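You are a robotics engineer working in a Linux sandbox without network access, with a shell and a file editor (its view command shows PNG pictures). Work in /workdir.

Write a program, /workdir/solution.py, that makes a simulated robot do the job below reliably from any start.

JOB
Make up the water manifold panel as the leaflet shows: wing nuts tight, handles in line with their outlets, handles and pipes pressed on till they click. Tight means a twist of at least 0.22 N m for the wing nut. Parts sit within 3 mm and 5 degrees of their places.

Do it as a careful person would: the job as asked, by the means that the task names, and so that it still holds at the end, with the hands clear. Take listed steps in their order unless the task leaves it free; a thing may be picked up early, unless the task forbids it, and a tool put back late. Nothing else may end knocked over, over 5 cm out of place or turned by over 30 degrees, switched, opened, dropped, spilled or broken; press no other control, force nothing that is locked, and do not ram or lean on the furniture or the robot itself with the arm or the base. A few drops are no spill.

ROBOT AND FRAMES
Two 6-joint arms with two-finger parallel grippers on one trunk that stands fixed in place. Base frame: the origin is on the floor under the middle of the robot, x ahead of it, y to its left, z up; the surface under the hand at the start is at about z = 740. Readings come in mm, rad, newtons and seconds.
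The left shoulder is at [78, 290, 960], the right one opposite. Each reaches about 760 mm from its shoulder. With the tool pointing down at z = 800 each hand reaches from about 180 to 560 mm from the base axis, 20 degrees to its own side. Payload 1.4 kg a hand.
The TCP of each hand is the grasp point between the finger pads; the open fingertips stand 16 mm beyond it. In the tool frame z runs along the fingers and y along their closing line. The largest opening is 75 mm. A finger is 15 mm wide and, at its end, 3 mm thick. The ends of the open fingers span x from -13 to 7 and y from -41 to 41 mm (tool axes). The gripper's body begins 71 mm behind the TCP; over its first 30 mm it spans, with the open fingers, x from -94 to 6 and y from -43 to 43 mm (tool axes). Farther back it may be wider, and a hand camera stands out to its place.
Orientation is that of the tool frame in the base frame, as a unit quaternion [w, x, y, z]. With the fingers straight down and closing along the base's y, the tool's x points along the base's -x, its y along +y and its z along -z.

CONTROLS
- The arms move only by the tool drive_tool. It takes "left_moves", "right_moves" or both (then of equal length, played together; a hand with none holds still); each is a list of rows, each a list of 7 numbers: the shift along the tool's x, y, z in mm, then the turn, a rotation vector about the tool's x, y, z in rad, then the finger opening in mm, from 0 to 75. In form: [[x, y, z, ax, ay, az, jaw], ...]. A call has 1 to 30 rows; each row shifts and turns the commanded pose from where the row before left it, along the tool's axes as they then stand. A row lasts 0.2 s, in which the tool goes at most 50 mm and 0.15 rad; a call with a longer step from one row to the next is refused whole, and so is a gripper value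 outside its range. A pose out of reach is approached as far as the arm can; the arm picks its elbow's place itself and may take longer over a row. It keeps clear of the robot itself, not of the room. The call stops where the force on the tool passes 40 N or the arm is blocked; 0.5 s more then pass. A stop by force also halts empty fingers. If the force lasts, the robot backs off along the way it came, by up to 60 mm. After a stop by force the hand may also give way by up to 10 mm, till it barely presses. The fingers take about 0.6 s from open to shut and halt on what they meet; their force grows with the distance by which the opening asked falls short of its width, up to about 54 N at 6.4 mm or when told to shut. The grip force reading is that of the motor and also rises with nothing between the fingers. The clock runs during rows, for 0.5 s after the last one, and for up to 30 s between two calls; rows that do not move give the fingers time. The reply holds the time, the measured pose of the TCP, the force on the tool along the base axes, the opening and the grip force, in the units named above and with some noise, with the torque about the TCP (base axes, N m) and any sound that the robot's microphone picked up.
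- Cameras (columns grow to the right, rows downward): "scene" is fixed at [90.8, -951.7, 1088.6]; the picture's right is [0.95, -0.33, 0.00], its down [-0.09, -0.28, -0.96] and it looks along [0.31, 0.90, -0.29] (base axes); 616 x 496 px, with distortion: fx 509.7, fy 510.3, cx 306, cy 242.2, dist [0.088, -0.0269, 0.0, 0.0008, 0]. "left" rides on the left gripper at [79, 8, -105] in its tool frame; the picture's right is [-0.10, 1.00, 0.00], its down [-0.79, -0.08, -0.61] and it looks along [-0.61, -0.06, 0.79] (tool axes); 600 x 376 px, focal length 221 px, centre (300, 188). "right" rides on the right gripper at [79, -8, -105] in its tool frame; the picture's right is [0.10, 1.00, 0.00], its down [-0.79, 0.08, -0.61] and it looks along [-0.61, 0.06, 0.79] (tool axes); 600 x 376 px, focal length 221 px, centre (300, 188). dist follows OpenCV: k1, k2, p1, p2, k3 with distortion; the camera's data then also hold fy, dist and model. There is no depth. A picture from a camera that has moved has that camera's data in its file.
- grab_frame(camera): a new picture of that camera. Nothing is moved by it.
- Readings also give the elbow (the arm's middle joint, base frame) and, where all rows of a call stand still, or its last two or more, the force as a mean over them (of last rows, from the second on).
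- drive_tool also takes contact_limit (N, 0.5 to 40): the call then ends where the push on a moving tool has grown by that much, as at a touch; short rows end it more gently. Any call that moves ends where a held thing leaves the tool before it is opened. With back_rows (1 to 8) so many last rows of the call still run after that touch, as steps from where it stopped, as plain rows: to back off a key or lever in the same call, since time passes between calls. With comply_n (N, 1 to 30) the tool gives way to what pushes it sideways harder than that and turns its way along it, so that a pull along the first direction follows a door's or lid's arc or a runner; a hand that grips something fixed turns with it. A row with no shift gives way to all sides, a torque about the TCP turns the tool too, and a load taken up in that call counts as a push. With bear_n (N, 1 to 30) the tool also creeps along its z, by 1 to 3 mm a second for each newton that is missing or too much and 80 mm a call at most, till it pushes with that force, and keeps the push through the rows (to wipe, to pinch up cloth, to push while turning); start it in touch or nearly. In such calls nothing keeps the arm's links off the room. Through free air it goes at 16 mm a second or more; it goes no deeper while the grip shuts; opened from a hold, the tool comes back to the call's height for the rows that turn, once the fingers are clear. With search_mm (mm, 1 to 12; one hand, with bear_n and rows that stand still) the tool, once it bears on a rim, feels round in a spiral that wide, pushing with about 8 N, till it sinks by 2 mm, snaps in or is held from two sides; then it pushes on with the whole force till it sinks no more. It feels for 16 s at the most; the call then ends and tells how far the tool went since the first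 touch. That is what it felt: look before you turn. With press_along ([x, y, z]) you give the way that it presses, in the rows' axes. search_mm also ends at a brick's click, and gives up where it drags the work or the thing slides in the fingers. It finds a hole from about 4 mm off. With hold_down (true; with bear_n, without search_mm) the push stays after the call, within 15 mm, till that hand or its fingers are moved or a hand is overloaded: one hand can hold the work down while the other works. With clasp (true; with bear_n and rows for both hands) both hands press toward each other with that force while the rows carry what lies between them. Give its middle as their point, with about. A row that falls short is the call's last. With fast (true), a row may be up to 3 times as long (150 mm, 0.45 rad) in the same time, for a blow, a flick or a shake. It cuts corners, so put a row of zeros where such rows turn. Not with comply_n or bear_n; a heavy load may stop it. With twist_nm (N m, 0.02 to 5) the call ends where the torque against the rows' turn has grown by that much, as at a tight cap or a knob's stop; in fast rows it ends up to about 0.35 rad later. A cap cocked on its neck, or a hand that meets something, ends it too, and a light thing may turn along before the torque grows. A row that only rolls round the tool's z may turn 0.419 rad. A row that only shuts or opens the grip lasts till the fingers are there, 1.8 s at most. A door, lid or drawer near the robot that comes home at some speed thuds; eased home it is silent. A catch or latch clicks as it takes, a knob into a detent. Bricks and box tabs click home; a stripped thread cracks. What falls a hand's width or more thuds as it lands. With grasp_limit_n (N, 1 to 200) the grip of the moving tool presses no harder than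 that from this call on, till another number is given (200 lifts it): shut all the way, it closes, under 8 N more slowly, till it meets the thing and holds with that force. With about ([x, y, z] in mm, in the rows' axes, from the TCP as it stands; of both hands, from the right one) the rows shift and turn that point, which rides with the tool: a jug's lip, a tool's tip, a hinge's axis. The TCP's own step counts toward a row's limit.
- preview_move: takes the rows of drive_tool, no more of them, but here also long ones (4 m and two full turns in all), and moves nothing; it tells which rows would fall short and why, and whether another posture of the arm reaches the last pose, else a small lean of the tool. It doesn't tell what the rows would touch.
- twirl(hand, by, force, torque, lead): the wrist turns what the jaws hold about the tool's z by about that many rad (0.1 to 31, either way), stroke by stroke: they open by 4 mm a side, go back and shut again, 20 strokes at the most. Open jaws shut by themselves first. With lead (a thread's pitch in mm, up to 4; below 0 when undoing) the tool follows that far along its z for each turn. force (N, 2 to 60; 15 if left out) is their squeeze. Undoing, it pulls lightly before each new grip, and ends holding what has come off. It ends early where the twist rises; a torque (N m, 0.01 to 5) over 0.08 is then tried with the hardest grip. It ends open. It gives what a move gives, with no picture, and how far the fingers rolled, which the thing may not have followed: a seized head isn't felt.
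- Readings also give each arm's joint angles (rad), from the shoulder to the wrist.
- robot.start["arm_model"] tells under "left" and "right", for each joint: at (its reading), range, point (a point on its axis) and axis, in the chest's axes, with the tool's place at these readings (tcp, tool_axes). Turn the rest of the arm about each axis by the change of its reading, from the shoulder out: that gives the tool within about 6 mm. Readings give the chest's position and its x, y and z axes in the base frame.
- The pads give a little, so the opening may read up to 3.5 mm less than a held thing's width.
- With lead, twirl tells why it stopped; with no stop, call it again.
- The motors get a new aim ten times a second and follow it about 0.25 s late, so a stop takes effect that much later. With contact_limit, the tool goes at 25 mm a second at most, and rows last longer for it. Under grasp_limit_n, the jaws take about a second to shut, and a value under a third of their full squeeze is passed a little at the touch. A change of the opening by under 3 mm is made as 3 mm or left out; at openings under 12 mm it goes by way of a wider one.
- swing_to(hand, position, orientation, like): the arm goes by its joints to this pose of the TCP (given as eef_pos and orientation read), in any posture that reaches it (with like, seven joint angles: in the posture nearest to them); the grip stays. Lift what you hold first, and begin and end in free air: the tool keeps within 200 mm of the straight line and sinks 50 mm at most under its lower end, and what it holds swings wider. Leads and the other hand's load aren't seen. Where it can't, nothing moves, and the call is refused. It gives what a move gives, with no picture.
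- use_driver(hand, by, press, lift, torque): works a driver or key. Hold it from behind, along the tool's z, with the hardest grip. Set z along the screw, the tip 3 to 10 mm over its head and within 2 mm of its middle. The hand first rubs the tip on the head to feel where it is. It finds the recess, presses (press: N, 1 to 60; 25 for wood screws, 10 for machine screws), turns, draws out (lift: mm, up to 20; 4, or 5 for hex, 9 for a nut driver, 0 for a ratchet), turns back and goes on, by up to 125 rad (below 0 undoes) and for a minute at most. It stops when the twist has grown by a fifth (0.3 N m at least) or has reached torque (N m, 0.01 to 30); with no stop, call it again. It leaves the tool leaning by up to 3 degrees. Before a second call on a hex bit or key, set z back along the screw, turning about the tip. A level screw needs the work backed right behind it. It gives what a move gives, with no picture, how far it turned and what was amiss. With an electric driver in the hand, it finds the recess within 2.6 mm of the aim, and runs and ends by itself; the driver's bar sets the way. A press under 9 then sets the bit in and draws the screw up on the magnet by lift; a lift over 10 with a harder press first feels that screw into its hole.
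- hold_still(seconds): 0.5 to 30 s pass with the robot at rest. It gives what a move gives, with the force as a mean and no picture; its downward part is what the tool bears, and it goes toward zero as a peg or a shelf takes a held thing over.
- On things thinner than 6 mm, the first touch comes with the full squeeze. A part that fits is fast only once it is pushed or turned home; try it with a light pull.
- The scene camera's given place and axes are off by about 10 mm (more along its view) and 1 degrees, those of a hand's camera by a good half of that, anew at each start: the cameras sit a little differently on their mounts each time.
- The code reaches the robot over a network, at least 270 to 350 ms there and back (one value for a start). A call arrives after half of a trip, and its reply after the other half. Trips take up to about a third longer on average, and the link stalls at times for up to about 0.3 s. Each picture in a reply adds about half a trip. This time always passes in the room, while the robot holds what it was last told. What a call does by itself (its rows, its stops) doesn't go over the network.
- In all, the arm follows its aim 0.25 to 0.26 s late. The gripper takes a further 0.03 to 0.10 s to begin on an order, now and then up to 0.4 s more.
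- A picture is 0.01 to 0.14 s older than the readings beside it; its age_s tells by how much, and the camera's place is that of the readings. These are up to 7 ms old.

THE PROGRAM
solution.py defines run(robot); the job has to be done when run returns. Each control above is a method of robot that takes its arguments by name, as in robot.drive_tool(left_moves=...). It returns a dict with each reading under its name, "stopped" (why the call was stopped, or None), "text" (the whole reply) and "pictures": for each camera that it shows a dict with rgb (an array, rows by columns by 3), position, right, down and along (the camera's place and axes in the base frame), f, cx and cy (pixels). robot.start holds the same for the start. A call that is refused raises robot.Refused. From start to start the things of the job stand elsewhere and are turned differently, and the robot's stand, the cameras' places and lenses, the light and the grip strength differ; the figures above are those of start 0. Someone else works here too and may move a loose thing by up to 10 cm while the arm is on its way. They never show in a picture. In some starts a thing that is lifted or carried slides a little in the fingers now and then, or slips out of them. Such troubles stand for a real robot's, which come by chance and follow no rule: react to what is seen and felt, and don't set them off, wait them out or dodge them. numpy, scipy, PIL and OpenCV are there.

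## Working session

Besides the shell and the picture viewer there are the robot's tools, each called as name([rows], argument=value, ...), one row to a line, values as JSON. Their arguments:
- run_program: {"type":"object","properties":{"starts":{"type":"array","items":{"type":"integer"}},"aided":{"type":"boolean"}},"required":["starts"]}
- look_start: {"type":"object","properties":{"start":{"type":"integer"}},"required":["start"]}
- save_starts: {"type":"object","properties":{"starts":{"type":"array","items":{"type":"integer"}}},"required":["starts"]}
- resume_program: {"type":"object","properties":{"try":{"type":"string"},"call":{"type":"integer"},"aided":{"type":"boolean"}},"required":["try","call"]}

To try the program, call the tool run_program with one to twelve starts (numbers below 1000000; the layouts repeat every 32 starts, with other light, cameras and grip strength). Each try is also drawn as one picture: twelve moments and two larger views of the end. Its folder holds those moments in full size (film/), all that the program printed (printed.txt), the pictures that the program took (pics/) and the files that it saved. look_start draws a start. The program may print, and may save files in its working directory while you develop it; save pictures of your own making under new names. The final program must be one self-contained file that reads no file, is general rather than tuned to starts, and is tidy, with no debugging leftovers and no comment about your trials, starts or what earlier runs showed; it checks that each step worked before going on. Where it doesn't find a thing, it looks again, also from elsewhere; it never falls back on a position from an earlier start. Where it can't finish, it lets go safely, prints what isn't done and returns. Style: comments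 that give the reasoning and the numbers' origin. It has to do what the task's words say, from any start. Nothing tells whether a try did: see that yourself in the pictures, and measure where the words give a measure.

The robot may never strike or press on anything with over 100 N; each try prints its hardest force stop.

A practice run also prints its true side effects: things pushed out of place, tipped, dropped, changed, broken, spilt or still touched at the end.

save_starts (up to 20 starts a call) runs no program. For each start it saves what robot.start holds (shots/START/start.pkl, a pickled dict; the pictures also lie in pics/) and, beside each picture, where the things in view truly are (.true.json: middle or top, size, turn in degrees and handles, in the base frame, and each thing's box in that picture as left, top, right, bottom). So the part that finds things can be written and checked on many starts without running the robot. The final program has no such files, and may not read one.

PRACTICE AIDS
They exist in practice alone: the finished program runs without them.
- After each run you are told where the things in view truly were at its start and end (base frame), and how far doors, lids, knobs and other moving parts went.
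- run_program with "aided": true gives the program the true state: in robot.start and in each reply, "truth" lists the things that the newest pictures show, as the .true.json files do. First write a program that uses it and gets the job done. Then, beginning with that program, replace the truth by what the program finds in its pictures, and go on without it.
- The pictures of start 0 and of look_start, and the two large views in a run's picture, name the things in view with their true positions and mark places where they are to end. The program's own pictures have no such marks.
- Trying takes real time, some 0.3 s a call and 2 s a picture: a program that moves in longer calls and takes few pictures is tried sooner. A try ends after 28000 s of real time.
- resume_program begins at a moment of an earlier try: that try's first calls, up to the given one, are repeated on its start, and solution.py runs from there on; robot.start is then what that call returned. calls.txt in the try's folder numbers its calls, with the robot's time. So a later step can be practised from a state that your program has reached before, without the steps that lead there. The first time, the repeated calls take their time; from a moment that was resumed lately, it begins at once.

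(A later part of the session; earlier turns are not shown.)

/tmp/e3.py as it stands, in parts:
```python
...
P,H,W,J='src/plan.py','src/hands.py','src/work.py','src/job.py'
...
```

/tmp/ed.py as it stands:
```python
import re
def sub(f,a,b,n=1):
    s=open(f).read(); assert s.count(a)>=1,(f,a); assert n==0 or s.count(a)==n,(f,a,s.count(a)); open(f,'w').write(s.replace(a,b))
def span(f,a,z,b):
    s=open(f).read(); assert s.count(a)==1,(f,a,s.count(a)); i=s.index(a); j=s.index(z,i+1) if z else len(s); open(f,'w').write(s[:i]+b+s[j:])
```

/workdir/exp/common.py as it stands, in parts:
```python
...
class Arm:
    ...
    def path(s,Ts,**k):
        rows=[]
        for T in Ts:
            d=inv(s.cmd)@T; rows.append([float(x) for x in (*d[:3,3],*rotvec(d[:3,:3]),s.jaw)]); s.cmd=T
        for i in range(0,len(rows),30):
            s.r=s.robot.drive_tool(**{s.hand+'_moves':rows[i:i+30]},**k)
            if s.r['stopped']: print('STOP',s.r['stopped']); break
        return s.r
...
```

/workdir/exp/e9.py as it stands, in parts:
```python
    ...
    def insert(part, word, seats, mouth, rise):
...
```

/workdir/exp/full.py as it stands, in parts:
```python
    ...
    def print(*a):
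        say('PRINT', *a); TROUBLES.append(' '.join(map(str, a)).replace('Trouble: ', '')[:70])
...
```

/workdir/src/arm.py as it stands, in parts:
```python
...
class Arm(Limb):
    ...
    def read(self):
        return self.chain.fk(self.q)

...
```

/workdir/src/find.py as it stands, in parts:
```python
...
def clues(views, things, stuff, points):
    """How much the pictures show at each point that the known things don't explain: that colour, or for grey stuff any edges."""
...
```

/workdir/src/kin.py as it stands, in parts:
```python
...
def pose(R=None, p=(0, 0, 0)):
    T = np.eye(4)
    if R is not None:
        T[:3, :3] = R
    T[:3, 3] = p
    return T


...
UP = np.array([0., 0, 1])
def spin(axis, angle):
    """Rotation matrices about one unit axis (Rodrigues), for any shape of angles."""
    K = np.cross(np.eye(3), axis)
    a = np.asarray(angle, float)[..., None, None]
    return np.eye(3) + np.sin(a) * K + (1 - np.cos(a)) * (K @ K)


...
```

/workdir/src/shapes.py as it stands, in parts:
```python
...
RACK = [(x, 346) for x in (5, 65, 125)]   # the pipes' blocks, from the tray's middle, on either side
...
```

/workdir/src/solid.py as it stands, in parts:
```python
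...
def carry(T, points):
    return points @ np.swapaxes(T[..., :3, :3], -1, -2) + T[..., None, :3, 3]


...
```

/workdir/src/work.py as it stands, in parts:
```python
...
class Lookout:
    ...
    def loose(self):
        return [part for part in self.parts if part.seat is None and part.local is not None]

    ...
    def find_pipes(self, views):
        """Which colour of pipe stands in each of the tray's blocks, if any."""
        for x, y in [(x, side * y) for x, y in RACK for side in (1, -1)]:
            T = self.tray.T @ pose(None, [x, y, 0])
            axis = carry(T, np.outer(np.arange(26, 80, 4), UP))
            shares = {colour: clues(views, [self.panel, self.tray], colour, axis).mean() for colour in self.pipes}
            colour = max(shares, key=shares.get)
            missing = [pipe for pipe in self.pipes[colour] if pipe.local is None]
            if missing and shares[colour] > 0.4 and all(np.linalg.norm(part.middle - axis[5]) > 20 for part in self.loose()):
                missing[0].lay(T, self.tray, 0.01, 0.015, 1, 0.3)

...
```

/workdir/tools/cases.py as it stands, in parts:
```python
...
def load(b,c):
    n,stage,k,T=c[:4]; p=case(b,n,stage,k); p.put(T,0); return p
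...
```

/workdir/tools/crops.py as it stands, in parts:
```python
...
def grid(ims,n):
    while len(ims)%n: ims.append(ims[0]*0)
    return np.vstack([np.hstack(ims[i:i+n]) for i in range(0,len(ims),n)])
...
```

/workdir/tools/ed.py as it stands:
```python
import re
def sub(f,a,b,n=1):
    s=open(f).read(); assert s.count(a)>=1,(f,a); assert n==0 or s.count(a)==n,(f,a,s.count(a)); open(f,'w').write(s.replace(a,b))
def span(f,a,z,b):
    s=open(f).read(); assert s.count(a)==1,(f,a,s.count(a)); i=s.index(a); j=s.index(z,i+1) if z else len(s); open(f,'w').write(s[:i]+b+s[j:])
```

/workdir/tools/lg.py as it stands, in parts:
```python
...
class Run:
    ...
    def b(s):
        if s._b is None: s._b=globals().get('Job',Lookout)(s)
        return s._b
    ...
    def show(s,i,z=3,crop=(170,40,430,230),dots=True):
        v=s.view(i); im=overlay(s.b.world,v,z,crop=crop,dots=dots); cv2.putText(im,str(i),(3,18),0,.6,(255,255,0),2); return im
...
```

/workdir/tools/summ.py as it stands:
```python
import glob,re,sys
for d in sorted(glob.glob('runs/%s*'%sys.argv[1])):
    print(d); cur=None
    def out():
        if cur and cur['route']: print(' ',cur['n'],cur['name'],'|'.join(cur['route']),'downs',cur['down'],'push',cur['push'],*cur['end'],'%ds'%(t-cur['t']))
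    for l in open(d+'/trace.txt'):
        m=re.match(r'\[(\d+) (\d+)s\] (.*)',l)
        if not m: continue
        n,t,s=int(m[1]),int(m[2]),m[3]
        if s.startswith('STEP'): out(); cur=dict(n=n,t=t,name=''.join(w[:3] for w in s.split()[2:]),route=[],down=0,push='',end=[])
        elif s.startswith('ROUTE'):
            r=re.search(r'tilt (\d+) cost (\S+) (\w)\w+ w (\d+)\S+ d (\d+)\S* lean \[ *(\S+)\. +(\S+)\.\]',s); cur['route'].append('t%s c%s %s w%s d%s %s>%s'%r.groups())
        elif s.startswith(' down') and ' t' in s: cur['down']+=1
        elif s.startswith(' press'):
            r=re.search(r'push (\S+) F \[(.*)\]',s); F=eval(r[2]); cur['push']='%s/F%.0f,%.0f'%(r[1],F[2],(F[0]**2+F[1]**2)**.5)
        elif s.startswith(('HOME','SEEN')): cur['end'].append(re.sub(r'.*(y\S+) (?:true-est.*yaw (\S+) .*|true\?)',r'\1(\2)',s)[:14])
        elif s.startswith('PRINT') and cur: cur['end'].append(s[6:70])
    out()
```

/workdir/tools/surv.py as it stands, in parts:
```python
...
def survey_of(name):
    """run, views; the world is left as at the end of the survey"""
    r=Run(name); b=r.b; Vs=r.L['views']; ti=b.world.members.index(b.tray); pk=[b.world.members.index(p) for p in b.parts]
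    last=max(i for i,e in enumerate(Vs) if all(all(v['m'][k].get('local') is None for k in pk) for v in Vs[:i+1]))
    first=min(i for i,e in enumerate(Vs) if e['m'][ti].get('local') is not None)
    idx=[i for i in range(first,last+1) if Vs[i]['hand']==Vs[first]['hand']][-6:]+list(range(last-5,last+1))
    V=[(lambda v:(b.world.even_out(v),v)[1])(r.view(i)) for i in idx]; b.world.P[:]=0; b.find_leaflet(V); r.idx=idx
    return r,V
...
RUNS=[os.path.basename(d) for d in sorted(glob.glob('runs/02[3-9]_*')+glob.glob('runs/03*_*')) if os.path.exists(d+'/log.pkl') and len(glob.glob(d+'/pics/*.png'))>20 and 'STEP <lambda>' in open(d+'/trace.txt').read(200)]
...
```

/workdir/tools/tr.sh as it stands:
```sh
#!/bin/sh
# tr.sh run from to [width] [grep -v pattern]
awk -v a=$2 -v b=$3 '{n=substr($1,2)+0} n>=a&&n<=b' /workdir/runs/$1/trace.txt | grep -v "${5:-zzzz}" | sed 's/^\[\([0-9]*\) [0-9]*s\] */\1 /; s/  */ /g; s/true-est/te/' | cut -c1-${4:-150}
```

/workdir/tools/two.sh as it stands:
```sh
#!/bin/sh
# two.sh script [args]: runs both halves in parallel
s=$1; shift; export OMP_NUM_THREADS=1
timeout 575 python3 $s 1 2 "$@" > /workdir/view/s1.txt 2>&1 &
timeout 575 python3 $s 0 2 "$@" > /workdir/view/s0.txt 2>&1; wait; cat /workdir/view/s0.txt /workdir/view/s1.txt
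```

```bash
cd /workdir; sh tools/tr.sh 031_start4 174 330 150 "settle"; echo; sh tools/tr.sh 031_start50 60 110 150 "settle" | grep -v "search [rwbc][eil][dna]"; sh tools/tr.sh 031_start50 270 420 150 "settle"| grep -v "search [rwbc][eil][dna]"
```

```text
174 look 37 r pan 0.65 colman 0.75 te [ 0.5 -0. -1.2] yaw 0 tilt 0
174 CHECK cold manifold [ 0.2 -0. 0.4] t0.3 y0.1 te [ 0.5 -0. -1.2] yaw 0 tilt 0
174 MARK 03
174 STEP fit_bar clamp bar
174 ROUTE clamp bar [ 432. -462. 760.] tilt 1 cost 2.4 right w 16 d 11.0 lean [1. 0.] goal 1 [ 490. -222. 812.] 3s
179 look 38 r clabar 0.91 te [ 1.5 -0.4 -0.3] yaw -90 tilt 0
182 look 39 r clabar 0.92 te [ 1.6 -0.4 -0.2] yaw -90 tilt 0
184 grip [-1.1 0.3 -0. -0.1 0.2 0. ] 15.4
187 look 40 r clabar 0.85 te [ 1.7 -0.1 -0.1] yaw -90 tilt 0
191 look 41 r pan 0.88 clabar 0.90 [-2.3 -0.7 51.8] t0.1 y-0.7 te [-0.3 -0.2 -0.7] yaw -1 tilt 0
194 look 42 r pan 0.83 clabar 0.86 [-2.3 0.1 34.4] t0.4 y0.1 te [-0.3 -0.1 -0.3] yaw 0 tilt 1
198 look 43 r pan 0.83 clabar 0.91 [ 1.4 0.3 30.9] t0.2 y0.1 te [ 0. -0.3 0.2] yaw 0 tilt 1
199 down [-1.9 0.1 25.4] t0.2 y0.1 push 0 F [4.3, 0.5, 4.0] 
200 down [-2.1 -0.5 23.2] t0.2 y0.1 push 0 F [1.4, 0.2, 4.2] 
201 down [-0.1 0.2 19.1] t0.2 y0.2 push 3 F [-5.6, -0.7, -1.1] 
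202 down [-0.6 -0.2 14.6] t0.3 y-0.1 push 3 F [-3.4, -0.4, -3.4] 
204 look 44 r pan 0.81 clabar 0.92 [ 1.5 -0.4 14.9] t3.6 y-0.2 te [-1.7 -0.6 1.2] yaw 0 tilt 3
205 down [ 0.7 -1.1 6.9] t0.3 y-0.2 push 0 F [4.8, 1.8, -0.4] 
207 look 45 r pan 0.80 clabar 0.84 [ 0.7 -0.2 6.7] t0.5 y-0.1 te [-1.3 0.2 1.4] yaw 0 tilt 1
208 down [ 0.4 -0.4 3.9] t0.3 y-0.2 push 0 F [5.6, 1.4, -1.3] 
209 down [ 0.4 -1.3 -1.8] t0.5 y-0.2 push 0 F [-3.1, -0.4, -1.8] 
213 look 46 r pan 0.89 clabar 0.88 te [-0.4 0.4 -0. ] yaw 0 tilt 0
213 CHECK clamp bar [-0.3 -0.3 0.1] t1.4 y-0.5 te [-0.4 0.4 -0. ] yaw 0 tilt 0
217 look 47 r pan 0.79 clabar 0.89 te [-0.2 0.7 0.8] yaw 0 tilt 0
221 look 48 r pan 0.90 clabar 0.74 te [0. 0.9 0.4] yaw 0 tilt 0
221 MARK 04
221 STEP fit_bar clamp bar
221 ROUTE clamp bar [422. 200. 760.] tilt 1 cost 3.6 left w 16 d 11.0 lean [20. 20.] goal 0 [487. -38. 812.] 2s
227 look 49 l pan 0.80 clabar 0.80 te [-0.2 -0.9 0.1] yaw -90 tilt 0
230 look 50 l pan 0.82 clabar 0.88 te [-0.2 -1. 0.2] yaw -90 tilt 0
232 grip [ 0.4 0.5 0.5 0.1 -0.1 -0.2] 15.4
235 look 51 l pan 0.84 clabar 0.72 te [-2.7 -0.8 -0.5] yaw 89 tilt 1
239 look 52 l pan 0.83 clabar 0.88 [-0.6 -3.7 47.8] t1.7 y-3.5 te [-2.9 0.6 1.3] yaw -4 tilt 2
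242 look 53 l pan 0.78 clabar 0.96 [-4.7 2.2 31.9] t1.1 y-0.4 te [-2.8 -0.1 1.2] yaw 0 tilt 1
248 look 54 l pan 0.78 clabar 0.92 [-1.7 -0.4 29.3] t0.5 y-0.1 te [-2.7 0.5 1.8] yaw 0 tilt 1
254 look 55 l pan 0.77 clabar 0.94 [-1.5 -1.5 30.2] t0.3 y-0.1 te [-2.9 0.6 1.9] yaw 0 tilt 1
260 look 56 l pan 0.78 clabar 0.95 [-3.2 1.2 28.9] t0.6 y-0.3 te [-3.3 -0.1 2.2] yaw 0 tilt 1
261 down [-0.9 0. 23.4] t0.2 y-0.2 push 0 F [-5.3, 4.2, 1.4] 
262 down [ 0.4 -0.4 22. ] t0.3 y-0.1 push 0 F [-7.4, 6.8, 1.6] 
263 down [ 0.2 -0.2 21.3] t0.1 y0.1 push 3 F [-8.7, 6.4, 2.6] 
264 down [-1. -0.3 17.4] t0.2 y-0.1 push 6 F [-6.3, 7.0, 0.5] 
267 look 57 l pan 0.79 clabar 0.90 [ 1.3 -1. 24. ] t7.1 y-0.1 te [-4. 0.2 2.2] yaw 0 tilt 6
268 down [-1. -0.7 32.4] t0.1 y0.1 push 0 F [0.3, -1.2, 0.6] 
270 look 58 l pan 0.83 clabar 0.84 [-1.2 -0.3 31.9] t0.1 y0.1 te [-3.2 0.4 2.2] yaw 0 tilt 1
275 down [-1.5 2.4 21.6] t0.4 y0.2 push 0 F [-0.7, -1.9, 4.9] 
276 down [-2.3 1.6 20.6] t0.5 y-0.0 push 3 F [-8.8, 8.3, 2.6] 
277 down [-2.4 2.1 19.6] t0.7 y-0.0 push 3 F [-8.5, 8.3, 2.0] 
278 down [-2.3 2.6 17.2] t0.6 y0.1 push 3 F [6.6, -7.0, 5.8] 
280 look 59 l pan 0.79 clabar 0.90 [-2.2 2.4 24.2] t6.9 y0.2 te [-2.5 0.8 1.9] yaw 0 tilt 7
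280 PRINT Trouble: the clamp bar has turned in the fingers too far to be put in place
280 STEP fit_bar clamp bar
290 look 60 l pan 0.85 clabar 0.99 te [ 0.2 -0.8 0. ] yaw -31 tilt 0
294 look 61 l pan 0.80 
298 look 62 l pan 0.75 
298 search clamp bar [455. 102. 760.] -> [455. 102. 759.] tilt 0 0.65
298 ROUTE clamp bar [455. 102. 759.] tilt 0 cost 3.4 left w 16 d 11.0 lean [20. 20.] goal 0 [488. -39. 812.] 2s
302 look 63 l pan 0.80 blupip 0.38 clabar 1.00 te [ 0.4 -0.6 0.4] yaw -31 tilt 0
305 look 64 l pan 0.84 blupip 0.42 clabar 1.00 te [ 0.4 -0.6 0.3] yaw -31 tilt 0
308 grip [-0.4 0.2 0.1 -0. 0. -0. ] 15.4
311 look 65 l pan 0.86 clabar 0.98 te [-0.6 0. -0.1] yaw -31 tilt 1
315 look 66 l pan 0.80 clabar 0.90 [-2.4 0.4 48.9] t0.9 y-0.7 te [-1. 0.6 0.2] yaw -1 tilt 1
318 look 67 l pan 0.80 clabar 0.93 [-3. 1.5 33.9] t0.7 y-0.1 te [-1.4 0.6 0.2] yaw 0 tilt 1
324 look 68 l pan 0.76 clabar 0.91 [-0.8 -0.2 29.5] t0.3 y-0.1 te [-1.6 0.2 0.6] yaw 0 tilt 1
325 down [-0.3 -0.1 23.6] t0.2 y0.1 push 0 F [-7.5, 8.1, -2.6] 
326 down [ 0.2 0.4 18.8] t0.2 y0.1 push 0 F [-3.4, 2.9, -0.6] 
327 down [ 0.4 -0.9 16.6] t0.2 y-0.0 push 0 F [-6.3, 7.3, -2.7] 
329 look 69 l pan 0.84 clabar 0.85 [ 0.9 0.4 16.6] t0.1 y0.1 te [-1.3 0.6 1.5] yaw 0 tilt 1
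330 down [1. 0.1 8.9] t0.3 y0.1 push 0 F [5.9, -4.1, -0.3] 

62 look 10 r pan 0.89 
66 look 11 r pan 0.95 
70 look 12 r pan 0.97 
74 look 13 r pan 0.83 
78 look 14 r 
82 look 15 r 
86 look 16 r pan 1.00 
90 look 17 r pan 0.89 
94 look 18 r pan 0.94 
98 look 19 r pan 0.86 
98 search hot manifold [ 489. -395. 774.] -> [ 492. -413. 780.] tilt 0 0.64
98 search cold manifold [480. 9. 774.] -> [491. 33. 778.] tilt 0 0.66
98 search blue pipe [320. 101. 762.] -> [299. 96. 750.] tilt 114 0.12
98 search blue pipe [576. 189. 762.] -> [589. 184. 762.] tilt 90 0.09
98 search blue pipe [ 624. -139. 748.] -> [ 607. -129. 777.] tilt 46 0.53
98 search blue handle [320. 101. 761.] -> [322. 100. 763.] tilt 0 0.63
98 search blue handle [576. 189. 761.] -> [573. 190. 762.] tilt 0 0.63
98 search blue handle [532. 153. 781.] -> [524. 152. 797.] tilt 95 0.33
98 search blue handle [536. 77. 811.] -> [533. 84. 821.] tilt 116 0.07
98 search blue handle [488. 81. 811.] -> [493. 73. 823.] tilt 144 0.01
98 search blue handle [456. 153. 851.] -> [447. 153. 786.] tilt 70 0.00
98 search blue handle [440. 81. 811.] -> [446. 76. 819.] tilt 117 0.02
98 search blue handle [420. 157. 761.] -> [449. 152. 788.] tilt 64 0.00
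98 search blue handle [628. 149. 747.] -> [622. 151. 757.] tilt 74 0.05
98 search blue handle [532. 153. 781.] -> [524. 154. 794.] tilt 86 0.33
98 search blue handle [536. 77. 811.] -> [533. 82. 819.] tilt 59 0.04
98 search blue handle [488. 81. 811.] -> [491. 88. 811.] tilt 58 0.05
98 search blue handle [456. 153. 851.] -> [461. 153. 846.] tilt 61 0.02
98 search blue handle [440. 81. 811.] -> [447. 70. 813.] tilt 63 0.01
102 look 20 r pan 0.90 blupip 0.16 
106 look 21 r pan 0.89 
110 look 22 r pan 0.89 
110 search blue handle [ 637. -143. 758.] -> [ 625. -145. 769.] tilt 93 0.11
110 search blue handle [ 572. -123. 812.] -> [ 587. -150. 814.] tilt 138 0.00
272 look 56 l pan 0.86 
272 search blue pipe [ 625. -125. 748.] -> [ 604. -118. 765.] tilt 96 0.25
278 look 57 r 
282 look 58 r 
286 look 59 r pan 0.82 
290 look 60 r 
290 PRINT Trouble: I do not find a blue pipe
290 STEP fit_manifold cold manifold
296 look 61 l bluhan 0.25 
300 look 62 l bluhan 0.20 
300 search blue handle [513. 154. 791.] -> [499. 165. 870.] tilt 60 0.00
300 search blue handle [476. 162. 761.] -> [469. 158. 788.] tilt 69 0.04
300 search blue handle [404. 142. 761.] -> [417. 142. 762.] tilt 87 0.07
300 search blue handle [508. 154. 851.] -> [494. 168. 856.] tilt 90 0.00
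300 search blue handle [592. 142. 781.] -> [591. 156. 795.] tilt 108 0.13
300 search blue handle [476. 162. 761.] -> [468. 157. 795.] tilt 81 0.04
300 search blue handle [404. 142. 761.] -> [417. 142. 762.] tilt 87 0.07
300 search blue handle [508. 154. 851.] -> [496. 164. 852.] tilt 65 0.00
300 search blue handle [592. 142. 781.] -> [588. 147. 768.] tilt 96 0.00
304 look 63 l pan 0.79 
304 search blue handle [476. 162. 761.] -> [464. 151. 855.] tilt 16 0.03
304 search blue handle [404. 142. 761.] -> [414. 140. 763.] tilt 0 0.06
304 search blue handle [508. 154. 851.] -> [506. 150. 790.] tilt 87 0.00
304 search blue handle [ 641. -161. 747.] -> [ 637. -152. 746.] tilt 87 0.27
304 search blue handle [592. 143. 781.] -> [578. 120. 852.] tilt 81 0.00
308 look 64 l 
308 search blue handle [476. 162. 761.] -> [477. 165. 865.] tilt 119 0.00
308 search blue handle [508. 154. 851.] -> [507. 148. 790.] tilt 72 0.00
308 search blue handle [ 640. -161. 747.] -> [ 634. -150. 749.] tilt 53 0.40
308 search blue handle [504. 66. 761.] -> [518. 46. 790.] tilt 113 0.06
308 search blue handle [592. 143. 781.] -> [594. 157. 786.] tilt 78 0.14
314 look 65 r pan 0.95 bluhan 0.09 
318 look 66 r pan 0.93 bluhan 0.15 
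318 search blue handle [ 634. -150. 749.] -> [ 626. -134. 756.] tilt 43 0.47
318 ROUTE cold manifold [491. 34. 780.] tilt 0 cost 2.3 right w 30.4 d 8 lean [14. 14.] goal 0 [ 421. -190. 797.] 1s
322 look 67 r pan 0.75 colman 0.75 te [ 0.2 0.1 -0.8] yaw -90 tilt 0
325 look 68 r pan 0.78 colman 0.73 te [ 0.2 0.1 -0.9] yaw -90 tilt 0
327 grip [-0.4 0.1 0.2 -0.1 -0.1 0. ] 30.0
330 look 69 r pan 0.79 colman 0.71 te [-0.5 -0.7 -0.5] yaw -90 tilt 1
334 look 70 r pan 0.80 bluhan 0.40 colman 0.69 [ 1.9 -1.8 34.7] t0.9 y0.0 te [-0.3 0.4 -0.8] yaw 0 tilt 2
337 look 71 r pan 0.73 bluhan 0.43 colman 0.70 [-0.1 -0.7 18.8] t0.3 y0.0 te [-0.3 -0.5 -1.2] yaw 0 tilt 1
341 look 72 r pan 0.65 colman 0.71 [-0.4 0.5 13.1] t0.1 y0.1 te [-1. 0.3 -1.7] yaw 0 tilt 1
342 down [-0.1 -0.2 5.8] t0.2 y0.1 push 0 F [5.9, 1.8, -5.2] 
343 down [0.7 0.2 2.8] t0.4 y0.2 push 0 F [-5.1, -0.8, -3.5] 
344 down [0.1 0.3 1.4] t0.1 y0.1 push 0 F [-2.5, 0.4, -0.2] 
345 down [0.2 0.4 1.2] t0.2 y0.0 push 3 F [-4.6, -1.9, -0.1] 
346 down [0.8 0.3 0.5] t0.3 y0.0 push 6 F [-6.1, -1.0, 2.0] 
349 look 73 r pan 0.68 colman 0.63 [-0.1 0.5 0.5] t0.3 y-0.0 te [-0.3 0.3 -0.1] yaw 0 tilt 0
353 look 74 r pan 0.82 colman 0.77 bluhan 0.39 te [-0.5 0.7 -1.6] yaw 0 tilt 0
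353 CHECK cold manifold [0.1 0. 0.6] t0.8 y0.0 te [-0.5 0.7 -1.6] yaw 0 tilt 0
353 MARK 02
353 STEP fit_manifold hot manifold
353 ROUTE blue handle [ 626. -134. 756.] tilt 38 cost 13.0 right w 16.0 d 10 lean [29. 42.] goal None [349. 38. 758.] 3s
357 look 75 r pan 0.58 bluhan 0.92 te [-2.7 -0.5 1.9] yaw 0 tilt 41
360 look 76 r pan 0.61 bluhan 0.75 te [-2.9 -0.6 2. ] yaw 0 tilt 41
362 grip [ 0.3 0.2 1.2 -0.1 -0.2 0.1] 14.8
365 look 77 r pan 0.94 bluhan 0.68 te [-2.5 0.8 0.5] yaw -3 tilt 42
369 look 78 r pan 1.00 bluhan 0.61 te [-1.8 -4. 0.4] yaw 63 tilt 20
370 down [-1.1 -1. -0. -0.2 0.5 -0.2] push 0 F [-0.8, -1.5, 6.0] 
374 look 79 r pan 0.98 bluhan 0.82 te [-1.2 -5. 0.3] yaw 64 tilt 0
374 ROUTE hot manifold [ 493. -413. 780.] tilt 0 cost 1.2 right w 20.3 d 8 lean [10. 10.] goal 0 [ 481. -190. 797.] 1s
379 look 80 r pan 1.00 hotman 0.03 true?
379 PRINT Trouble: the hot manifold is not where I thought
379 STEP fit_manifold hot manifold
384 look 81 r pan 0.97 hotman 0.03 
388 look 82 r pan 0.89 hotman 0.02 
388 search hot manifold [ 493. -413. 780.] -> [ 517. -395. 780.] tilt 0 0.64
388 ROUTE hot manifold [ 517. -395. 780.] tilt 0 cost 1.3 right w 20.3 d 8 lean [10. 10.] goal 0 [ 481. -190. 797.] 1s
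392 look 83 r pan 1.00 hotman 0.77 te [-0.2 0. -0.7] yaw -90 tilt 0
395 look 84 r pan 0.97 hotman 0.77 te [-0.1 0.1 -0.9] yaw -90 tilt 0
398 grip [ 0.8 -0.1 -0.2 -0.1 -0.2 -0. ] 19.6
401 look 85 r pan 0.98 hotman 0.74 te [-0.5 -0.1 -1. ] yaw -90 tilt 1
402 AIM moved [-2.3 0.7 -1.9 0.1 0.4 -0. ] 2.599999999999909
405 look 86 r pan 0.75 hotman 0.76 [ 0.3 -2.6 35.3] t0.7 y-0.8 te [ 0. -0.3 -0. ] yaw -1 tilt 1
408 look 87 r pan 0.66 hotman 0.72 [-0.5 -0.1 19. ] t0.2 y0.1 te [-0.1 -0.2 -0.6] yaw 0 tilt 1
411 look 88 r pan 0.74 hotman 0.73 [ 0.9 0. 13.3] t0.2 y-0.0 te [-0.5 -0.3 0.1] yaw 0 tilt 0
412 down [ 0.2 -1.2 4.9] t0.1 y-0.1 push 0 F [6.0, 0.7, -2.8] 
413 down [ 0. -0.5 0.9] t0.2 y-0.0 push 0 F [5.5, 0.7, -0.7] 
415 look 89 r pan 0.65 hotman 0.70 [ 0. -0.4 0.5] t0.3 y0.0 te [-0.6 0.1 -0.2] yaw 0 tilt 1
419 look 90 r pan 0.72 hotman 0.76 te [-0.4 0.2 -0.7] yaw 0 tilt 0
419 CHECK hot manifold [-0.1 -0.5 -0.3] t0.8 y0.1 te [-0.4 0.2 -0.7] yaw 0 tilt 0
419 MARK 03
419 STEP fit_bar clamp bar
419 ROUTE clamp bar [387. 141. 760.] tilt 0 cost 3.2 right w 16 d 11.0 lean [20. 20.] goal 1 [ 451. -282. 812.] 1s
```

```bash
cd /workdir; cat > /tmp/q.py <<'EOF'
exec(open("/workdir/tools/surv.py").read().split("if __na"+"me")[0])
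r,V=survey_of('031_start50'); b=r.b; print(r.idx)
for x,y in [(x, side * y) for x, y in RACK for side in (1, -1)]:
    T = b.tray.T @ pose(None, [x, y, 0]); axis = carry(T, np.outer(np.arange(26, 80, 4), UP))
    print(T[:3,3].round(),{c: round(float(clues(V, [b.panel, b.tray], c, axis).mean()),2) for c in b.pipes})
ims=[]
for i,v in zip(r.idx[:6],V[:6]):
    ims.append(r.show(i,z=1,crop=None))
cv2.imwrite('view/a.png',grid(ims,3))
EOF
OMP_NUM_THREADS=1 python3 /tmp/q.py; sed -n 1,21p src/find.py; sed -n 44,90p src/find.py; sh tools/tr.sh 031_start50 0 62 150 settle; grep -n "blue pipe.*0\.[5-9]\|ROUTE blue pipe" runs/031_start50/trace.txt | cut -c1-150
```

```text
[4, 5, 6, 7, 8, 9, 14, 15, 16, 17, 18, 19]
[455. 155. 754.] {1: 0.0, 2: 0.76}
[ 456. -537.  754.] {1: 0.98, 2: 0.0}
[515. 155. 754.] {1: 0.0, 2: 0.28}
[ 516. -537.  754.] {1: 0.97, 2: 0.0}
[575. 155. 754.] {1: 0.0, 2: 0.88}
[ 576. -537.  754.] {1: 0.97, 2: 0.0}


# ---------------------------------------------------------------- finding things

def colour_mask(view, colour):
    a, b = np.moveaxis(tint(cv2.GaussianBlur(view.rgb, (0, 0), 0.7) * view.limb.balance), -1, 0)
    return {RED: (a > 0.17) & (a > 0.9 * b), BLUE: (b < -0.13) & (a < -0.02), WOOD: b > 0.1}[colour]


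def blobs(mask, least):
    count, labels, stats, _ = cv2.connectedComponentsWithStats(mask.astype('u1'))
    return [np.argwhere(labels == k)[:, ::-1].astype(float) for k in range(1, count) if stats[k, 4] >= least]


def ground(view, uv, z):
    """Where the pixels' rays meet a level plane."""
    C = view.limb.camera
    rays = view.rays(uv) @ C[:3, :3].T
    return C[:3, 3] + rays * (z - C[2, 3]) / np.minimum(rays[..., 2:], -0.05)


    for p, sight in zip(carry(thing.T, np.array(local, float)), sights @ limb.camera[:3, :3].T):
        across = np.eye(3) - np.outer(sight, sight)
        J.append(np.c_[np.cross(p, across), across] @ A)
        miss.append(across @ (limb.camera[:3, 3] - p))
    world.measure(np.vstack(J), np.concatenate(miss), sigma)


def slopes(rgb):
    """The picture's gradients as a tensor (uu, uv, vv) of trace 1, and how much of an edge each pixel is."""
    smooth = cv2.GaussianBlur(rgb, (0, 0), 0.7)
    u, v = (cv2.Sobel(smooth, cv2.CV_32F, *order, scale=1 / 8) for order in ((1, 0), (0, 1)))
    tensor = np.array([u * u, u * v, v * v]).sum(3)
    size = tensor[0] + tensor[2] + 1e-6
    return tensor / size, size / (size + (2 + 0.025 * smooth.sum(2)) ** 2), size / cv2.dilate(size, None)


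def clues(views, things, stuff, points):
    """How much the pictures show at each point that the known things don't explain: that colour, or for grey stuff any edges."""
    total, count = np.zeros((2,) + points.shape[:-1])
    for view in views:
        C, size = view.camera, view.size // 4
        uv = np.mgrid[:size[1], :size[0]][::-1].reshape(2, -1).T * 4 + 1.5
        _, seen, normal, _ = cast(things + view.fingers, C[:3, 3], view.rays(uv) @ C[:3, :3].T)
        seen, upward = seen.reshape(size[::-1]).astype('u1'), normal[:, 2].reshape(size[::-1]) > 0.9
        if stuff in (RED, BLUE):
            sign, known = colour_mask(view, stuff), np.isin(seen, (stuff, HAND))
        elif stuff == WOOD:
            sign, known = colour_mask(view, stuff), seen != NONE
        else:
            sign = slopes(view.floats)[1] ** 2
            known = (seen != NONE) & ~(np.isin(seen, (MAT, WOOD)) & upward) | (cv2.dilate(seen, None) != seen)
            if stuff == BLACK:   # at least its sides are darker than the mat
                sign *= 0.3 + (cv2.erode(view.floats.sum(2), np.ones((5, 5))) < 0.6 * view.light)
        known = cv2.dilate(known.astype('u1'), None)
        p = carry(inv(C), points)
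        uv = view.project(p)
        inside = view.inside(uv, 4) & (p[..., 2] > 40)
        u, v = np.moveaxis(np.rint(uv).astype(int) * inside[..., None], -1, 0)
        weight = inside * (known[v // 4, u // 4] == 0) * (250 / np.linalg.norm(p, axis=-1)) ** 4
        total, count = total + weight * sign[v, u], count + weight
    return total / (count + 0.1)


class Pattern:
    """A shape's visible edges as seen from all sides, so that many poses can be tried at once."""
    SIDES, SAMPLES = 260, 56

0 STEP <lambda> tray
14 look 0 l pan 0.91 
18 look 1 l pan 0.88 
23 look 2 l pan 0.90 
27 look 3 l pan 0.96 
35 look 4 l 
39 look 5 l pan 0.84 
43 look 6 l pan 0.78 
47 look 7 l pan 0.87 
51 look 8 l pan 0.83 
55 look 9 l pan 0.96 
62 look 10 r pan 0.89 
26:[98 188s]  search blue pipe [ 624. -139.  748.] -> [ 607. -129.  777.] tilt 46 0.53
739:[1369 3752s] ROUTE blue pipe [455. 156. 799.] tilt 0 cost 2.3 left w 16 d 0 lean [20. 20.] goal 2 [ 343. -140.  809.] 2s
767:[1413 3877s] ROUTE blue pipe [575. 156. 799.] tilt 0 cost 5.2 left w 16 d 9 lean [30. 30.] goal 1 [ 344. -190.  809.] 2s
799:[1457 4009s] ROUTE blue pipe [515. 155. 799.] tilt 0 cost 6.0 left w 16 d 9 lean [40. 40.] goal 0 [ 344. -240.  809.] 2s
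```

View /workdir/view/a.png

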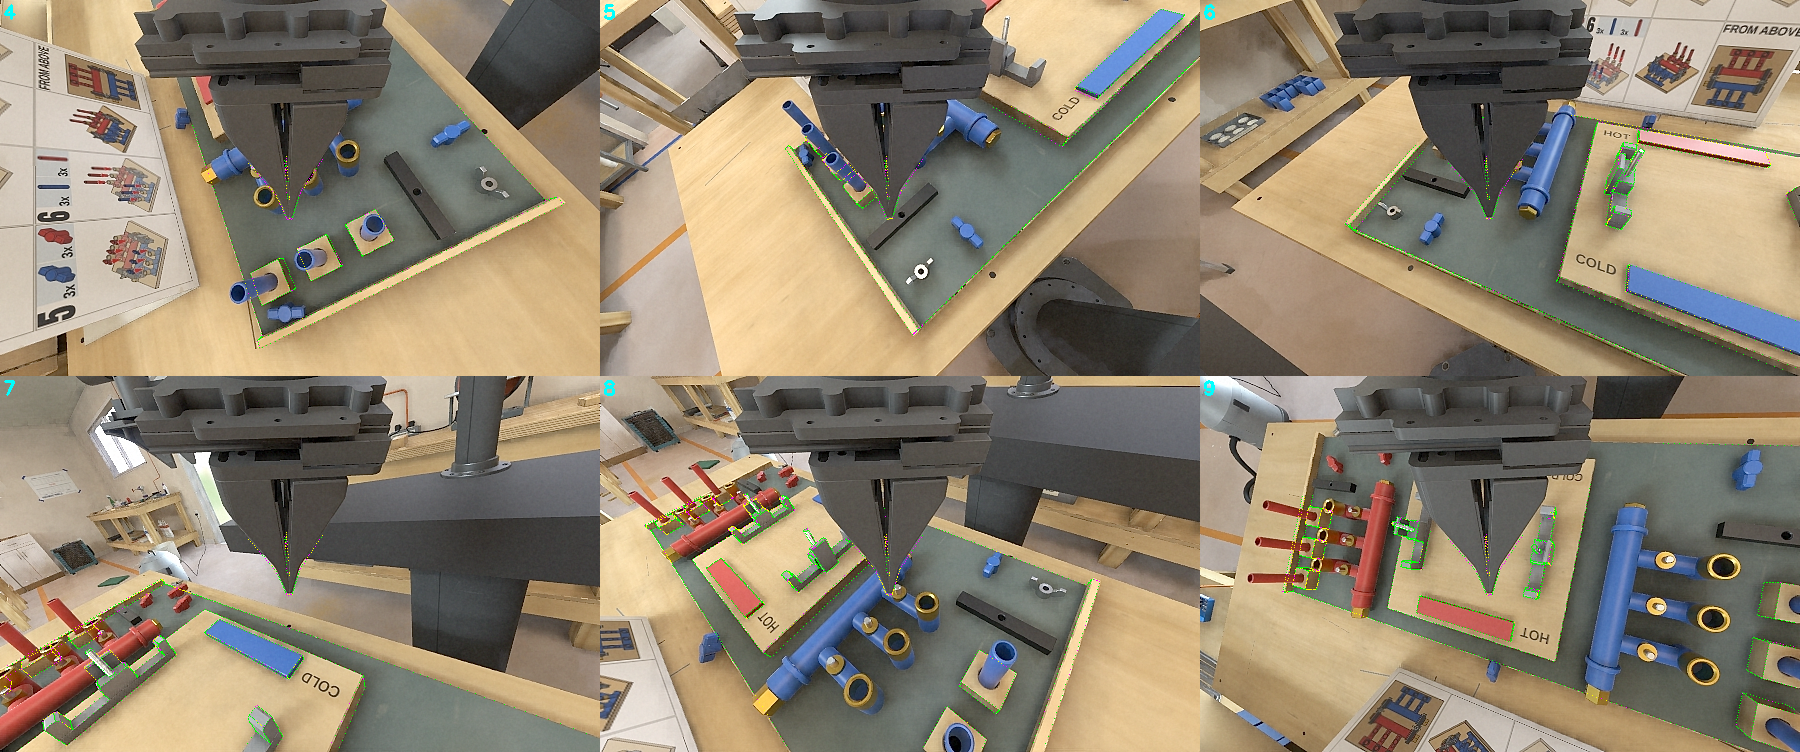

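```bash
cd /workdir; cat > /tmp/q.py <<'EOF'
import sys; A=sys.argv[1:3]
exec(open("/workdir/tools/surv.py").read().split("if __na"+"me")[0])
for name in RUNS[int(A[0])::int(A[1])]:
    r,V=survey_of(name); b=r.b; out=[]
    sets=[np.outer(np.arange(26, 80, 4), UP), np.array([spin(UP,2.4*k)@[7,0,z] for k,z in enumerate(np.linspace(26,89,64))])]
    for P in sets:
        own=[];empty=[]
        pts=np.array([carry(b.tray.T @ pose(None, [x, s*y, 0]),P) for x,y in RACK for s in (1,-1)])
        sh=np.array([clues(V,[b.panel,b.tray],c,pts).mean(1) for c in b.pipes])
        out.append('%.2f/%.2f'%(sh.max(0).min(),sh.min(0).max()))
    print(name,*out,flush=True)
EOF
time sh tools/two.sh /tmp/q.py
```

```text
026_start0 0.52/0.00 0.62/0.00
026_start24 0.94/0.00 0.62/0.00
027_start15 0.89/0.00 0.67/0.00
027_start24 0.94/0.00 0.64/0.00
028_start24 0.92/0.00 0.66/0.00
028_start6 0.65/0.00 0.51/0.00
029_start19 0.95/0.00 0.62/0.00
029_start6 0.61/0.00 0.50/0.00
030_start15 0.69/0.00 0.49/0.00
030_start4 0.94/0.00 0.70/0.00
031_start30 0.59/0.00 0.46/0.00
031_start4 0.64/0.00 0.51/0.00
026_start13 0.82/0.00 0.40/0.00
026_start28 0.93/0.00 0.59/0.00
027_start16 0.94/0.00 0.57/0.00
027_start5 0.94/0.00 0.70/0.00
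028_start5 0.89/0.00 0.54/0.00
028_start8 0.93/0.00 0.67/0.00
029_start29 0.63/0.00 0.81/0.00
029_start8 0.92/0.00 0.65/0.00
030_start30 0.56/0.00 0.57/0.00
030_start6 0.95/0.00 0.69/0.00
031_start37 0.94/0.00 0.75/0.00
031_start50 0.28/0.00 0.70/0.00
real	2m0.970s
user	3m48.848s
sys	0m6.119s
```

```bash
cd /workdir; python3 - <<'EOF'
import sys; sys.path.insert(0,'/workdir/tools')
from ed import *
sub('src/work.py',"""        for x, y in [(x, side * y) for x, y in RACK for side in (1, -1)]:
            T = self.tray.T @ pose(None, [x, y, 0])
            axis = carry(T, np.outer(np.arange(26, 80, 4), UP))
            shares = {colour: clues(views, [self.panel, self.tray], colour, axis).mean() for colour in self.pipes}
""","""        # Half of the points lie on its axis and half on its wall, as from above the axis shows only the dark bore.
        points = np.array([spin(UP, 2.4 * k) @ [7 * (k % 2), 0, 26 + k] for k in range(60)])
        for x, y in [(x, side * y) for x, y in RACK for side in (1, -1)]:
            T = self.tray.T @ pose(None, [x, y, 0])
            shares = {colour: clues(views, [self.panel, self.tray], colour, carry(T, points)).mean() for colour in self.pipes}
""")
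sub('src/work.py',"""            if missing and shares[colour] > 0.4 and all(np.linalg.norm(part.middle - axis[5]) > 20 for part in self.loose()):
""","""            if missing and shares[colour] > 0.35 and all(np.linalg.norm(part.middle - T[:3, 3] - 45 * UP) > 20 for part in self.loose()):
""")
EOF
python3 - <<'EOF'
import re
s=open('/tmp/q.py').read()
s=s.replace("sets=[np.outer(np.arange(26, 80, 4), UP), np.array([spin(UP,2.4*k)@[7,0,z] for k,z in enumerate(np.linspace(26,89,64))])]","sets=[np.array([spin(UP, 2.4 * k) @ [7 * (k % 2), 0, 26 + k] for k in range(60)])]")
open('/tmp/q.py','w').write(s)
EOF
sh tools/two.sh /tmp/q.py | awk '{printf "%s ", $2}'; echo; for s in 4 30 37 50; do python3 tools/summ.py 031_start$s | cut -c1-220 | head -40; done 2>&1 | head -120
```

```text
0.66/0.00 0.81/0.00 0.81/0.00 0.81/0.00 0.80/0.00 0.58/0.00 0.80/0.00 0.53/0.00 0.61/0.00 0.84/0.00 0.49/0.00 0.59/0.00 0.59/0.00 0.79/0.00 0.78/0.00 0.84/0.00 0.72/0.00 0.79/0.00 0.80/0.00 0.78/0.00 0.54/0.00 0.84/0.00 0.86/0.00 0.51/0.00 
runs/031_start4
  97 hotman t0 c2.0 r w30 d8 14>14 downs 3 push  129s
  139 colman t1 c3.4 r w30 d8 23>22 downs 3 push  100s
  174 clabar t1 c2.4 r w1 d11 1>0 downs 7 push  115s
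  221 clabar t1 c3.6 l w1 d11 20>20 downs 9 push  Trouble: the clamp bar has turned in the fingers too far to be p 183s
  280 clabar t0 c3.4 l w1 d11 20>20 downs 6 push  174s
  349 winnut t1 c4.0 l w37 d8 31>30 downs 2 push  954s
  676 winnut t0 c5.4 r w37 d10 3>0 downs 2 push  665s
  877 redhan t1 c2.0 r w16 d10 19>20 downs 2 push 21/F24,4 122s
  916 redhan t2 c2.2 r w16 d10 18>20 downs 3 push 21/F23,1 124s
  955 bluhan t0 c3.2 r w16 d7 18>20 downs 2 push 21/F23,2 142s
  1002 bluhan t1 c1.1 r w16 d7 1>0 downs 2 push 21/F21,1 114s
  1039 bluhan t1 c4.1 l w16 d10 31>30 downs 12 push 28/F25,5 218s
runs/031_start30
  97 hotman t87 c13.6 r w40 d10 8>7|t87 c13.1 l w40 d10 7>7 downs 0 push  Trouble: the blue handle lies otherwise than I planned for 121s
  127 colman t0 c8.7 r w40 d10 1>0|t0 c4.8 r w30 d8 31>31 downs 2 push  184s
  188 hotman t0 c2.3 r w30 d8 14>14 downs 4 push  92s
  222 clabar t0 c3.2 l w1 d11 20>20 downs 6 push  162s
  286 clabar t1 c2.5 r w1 d11 1>0 downs 6 push  106s
  332 winnut t89 c10.6 r w37 d10 19>52|t1 c1.3 r w37 d8 1>0 downs 2 push  650s
  557 winnut t0 c2.4 l w37 d8 20>20 downs 2 push  1099s
  935 redhan t1 c2.5 r w16 d10 21>20 downs 2 push 14/F14,7 124s
  981 redhan t1 c10.7 r w16 d7 7>0|t1 c3.6 r w16 d10 31>30 downs 1 push 21/F23,6 156s
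  1042 redhan t86 c14.3 r w40 d12 36>32|t0 c3.8 r w16 d10 30>30 downs 3 push 28/F27,3 169s
  1106 bluhan t87 c8.2 r w40 d10 27>42|t1 c1.0 r w16 d7 1>0 downs 2 push 21/F21,1 135s
  1164 bluhan t2 c2.0 r w16 d10 21>20 downs 2 push 21/F23,5 95s
  1202 bluhan t1 c2.1 l w16 d10 20>20 downs 2 push 21/F22,2 114s
  1247 redpip t0 c5.2 r w1 d0 40>40 downs 3 push 21/F22,5 107s
  1288 redpip t0 c5.3 r w1 d0 40>40 downs 2 push 28/F28,3 115s
  1329 redpip t1 c5.9 r w1 d9 39>40 downs 4 push 21/F22,2 118s
  1371 blupip t0 c1.4 l w1 d0 10>10 downs 3 push 28/F25,2 121s
  1414 blupip t0 c2.8 l w1 d0 20>20 downs 2 push 21/F22,2 113s
  1455 blupip t0 c4.0 l w1 d0 30>30 downs 2 push 21/F22,5 123s
runs/031_start37
  107 colman t0 c2.9 r w30 d8 14>14 downs 3 push  132s
  152 hotman t1 c1.1 r w20 d8 1>0 downs 2 push  85s
  184 clabar t1 c3.8 r w1 d11 20>20 downs 6 push  179s
  267 clabar t0 c11.6 r w1 d12 29>30 downs 6 push  132s
  323 winnut t90 c8.7 r w37 d10 30>60 downs 1 push  708s
  533 winnut t0 c4.1 r w14 d11 20>20 downs 2 push  642s
  740 bluhan t1 c2.4 r w16 d10 20>20 downs 2 push 14/F17,1 97s
  775 bluhan t1 c4.8 r w16 d12 21>20 downs 2 push 21/F23,1 110s
  815 bluhan t1 c3.1 r w16 d10 20>20 downs 2 push 21/F22,0 117s
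  852 redhan t0 c2.1 r w16 d10 20>20 downs 2 push 21/F24,4 122s
  891 redhan t0 c0.7 r w16 d7 0>0 downs 1 push 14/F16,2 101s
  927 redhan t87 c13.2 r w18 d10 5>3|t87 c8.2 r w40 d10 27>42|t1 c0.9 r w16 d7 1>0 downs 2 push 28/F28,1 220s
  1011 blupip t1 c7.6 r w1 d0 49>50 downs 3 push 28/F24,3 213s
  1074 blupip t2 c10.2 r w1 d0 58>60 downs 5 push 14/F16,4 142s
  1117 blupip t2 c12.4 l w1 d9 30>30|t0 c5.5 r w1 d0 40>40 downs 2 push 14/F16,1 158s
  1183 redpip t0 c1.4 r w1 d0 0>0 downs 12 push 14/F12,3 168s
  1240 redpip t0 c2.8 r w1 d0 20>20 downs 3 push 21/F17,3 110s
  1279 redpip t1 c5.5 r w1 d0 39>40 downs 3 push 21/F19,2 120s
runs/031_start50
  290 colman t0 c2.3 r w30 d8 14>14 downs 5 push  168s
  353 hotman t38 c13.0 r w16 d10 29>42|t0 c1.2 r w20 d8 10>10 downs 0 push  Trouble: the hot manifold is not where I thought 67s
  379 hotman t0 c1.3 r w20 d8 10>10 downs 2 push  87s
  419 clabar t0 c3.2 r w1 d11 20>20 downs 6 push  146s
  478 clabar t0 c2.4 r w1 d11 0>0 downs 5 push  105s
  533 winnut t0 c2.3 r w37 d8 10>10 downs 2 push  568s
  733 winnut t90 c19.1 r w13 d13 20>20|t90 c8.3 r w37 d10 30>60 downs 3 push  741s
  951 redhan t1 c1.2 r w16 d7 9>10 downs 2 push 21/F22,1 112s
  986 redhan t1 c1.5 r w16 d10 9>10 downs 2 push 21/F23,0 108s
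  1021 redhan t1 c2.9 r w16 d10 11>10 downs 2 push 21/F23,1 101s
  1057 bluhan t1 c1.4 r w16 d7 1>0 downs 2 push 21/F23,2 117s
  1104 bluhan t1 c1.0 r w16 d7 1>0 downs 2 push 14/F14,4 100s
  1164 bluhan t0 c11.5 l w40 d12 41>26|t1 c0.9 r w16 d7 1>0 downs 2 push 21/F21,1 173s
  1236 redpip t0 c2.1 r w1 d0 20>20 downs 2 push 14/F14,3 99s
  1279 redpip t0 c2.4 r w1 d0 20>20 downs 2 push 28/F24,3 127s
  1327 redpip t0 c3.9 r w1 d0 30>30 downs 3 push 28/F28,2 125s
  1369 blupip t0 c2.3 l w1 d0 20>20 downs 2 push 35/F28,5 125s
  1413 blupip t0 c5.2 l w1 d9 30>30 downs 3 push 21/F22,3 132s
  1457 blupip t0 c6.0 l w1 d9 40>40 downs 3 push 14/F14,7 117s
```

```bash
cd /workdir; cat > /tmp/by.py <<'EOF'
import pickle,glob,numpy as np,re,os
for d in sorted(glob.glob('runs/02[7-9]_*')+glob.glob('runs/03*_*')):
    if not os.path.exists(d+'/log.pkl'): continue
    L=pickle.load(open(d+'/log.pkl','rb')); P=None; H={}
    tr=open(d+'/trace.txt').read()
    for c in L['calls']:
        for t in c[3].get('truth') or []:
            if 'panel' in t['name']: P=t
        for t in c[3].get('truth') or []:
            if P and 'bar' in t['name'] and abs(t['centre'][2]-818)<1.5:
                a=np.radians(P['yaw']+90); R=np.array([[np.cos(a),-np.sin(a)],[np.sin(a),np.cos(a)]]); p=(np.array(t['centre'][:2])-P['centre'][:2])@R
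                y=(t['yaw']-P['yaw']+90)%180-90; h=H.setdefault(int(np.sign(p[1])),[])
                if not h or abs(h[-1][1]-y)>=1: h.append((c[0],y))
    steps=[(int(m[0]),m[1][4:7]) for m in re.findall(r'\[(\d+) \d+s\] STEP (fit_\w+)',tr)]
    st=lambda c:[s for n,s in steps if n<=c][-1]
    print(d[5:],' | '.join(' '.join('%s%d'%(st(c)[0],y) for c,y in h[:1]+h[1:][-9:]) for h in H.values()))
EOF
python3 /tmp/by.py
```

```text
027_start15 b0 n1 | b0 n4 n2 n3 n1 n2 n-1 n4
027_start16 b0 b1 b0 b1 n-1 | b-1
027_start24 b0 n-1 | b0
027_start5 b0 | b0 n-2 n-3
028_start24 b-1 h0 h-1 p0 p-1 p-2 | b0 h1 h0 p1 p0
028_start5 b0 | b0 p-1
028_start6 b0 n1 h0 | b0 n1 n2 n1 n2 h1
028_start8 b0 h1 h0 p-1 | b0 b2 p1
029_start19 b1 | b0
029_start29 b-1 n0 n-1 n0 | b-1 n0 n-1
029_start6 b-1 b0
029_start8 b0 n1 n0 n1 n0 n1 n0 | b0 n1 n0 n2 n4 n2 n3
030_start15 b0 n1 n0 n1 n0 h1 h0 h1 p0 p1 | b0 n4 n3 n4 n3 h4 h3 h4 p3 p4
030_start30 b0 n-1 n4 n3 n4 n2 n4 | b0 n1
030_start4 b0 n1 n2 n4
030_start6 b0 | b0
031_start30 b0 n1 n0 n1 n0 n1 | b0 n1 n0
031_start37 b0 | b0 n-1 p0
031_start4 b0 | b0 n4 n3
031_start50 b0 | b0
```

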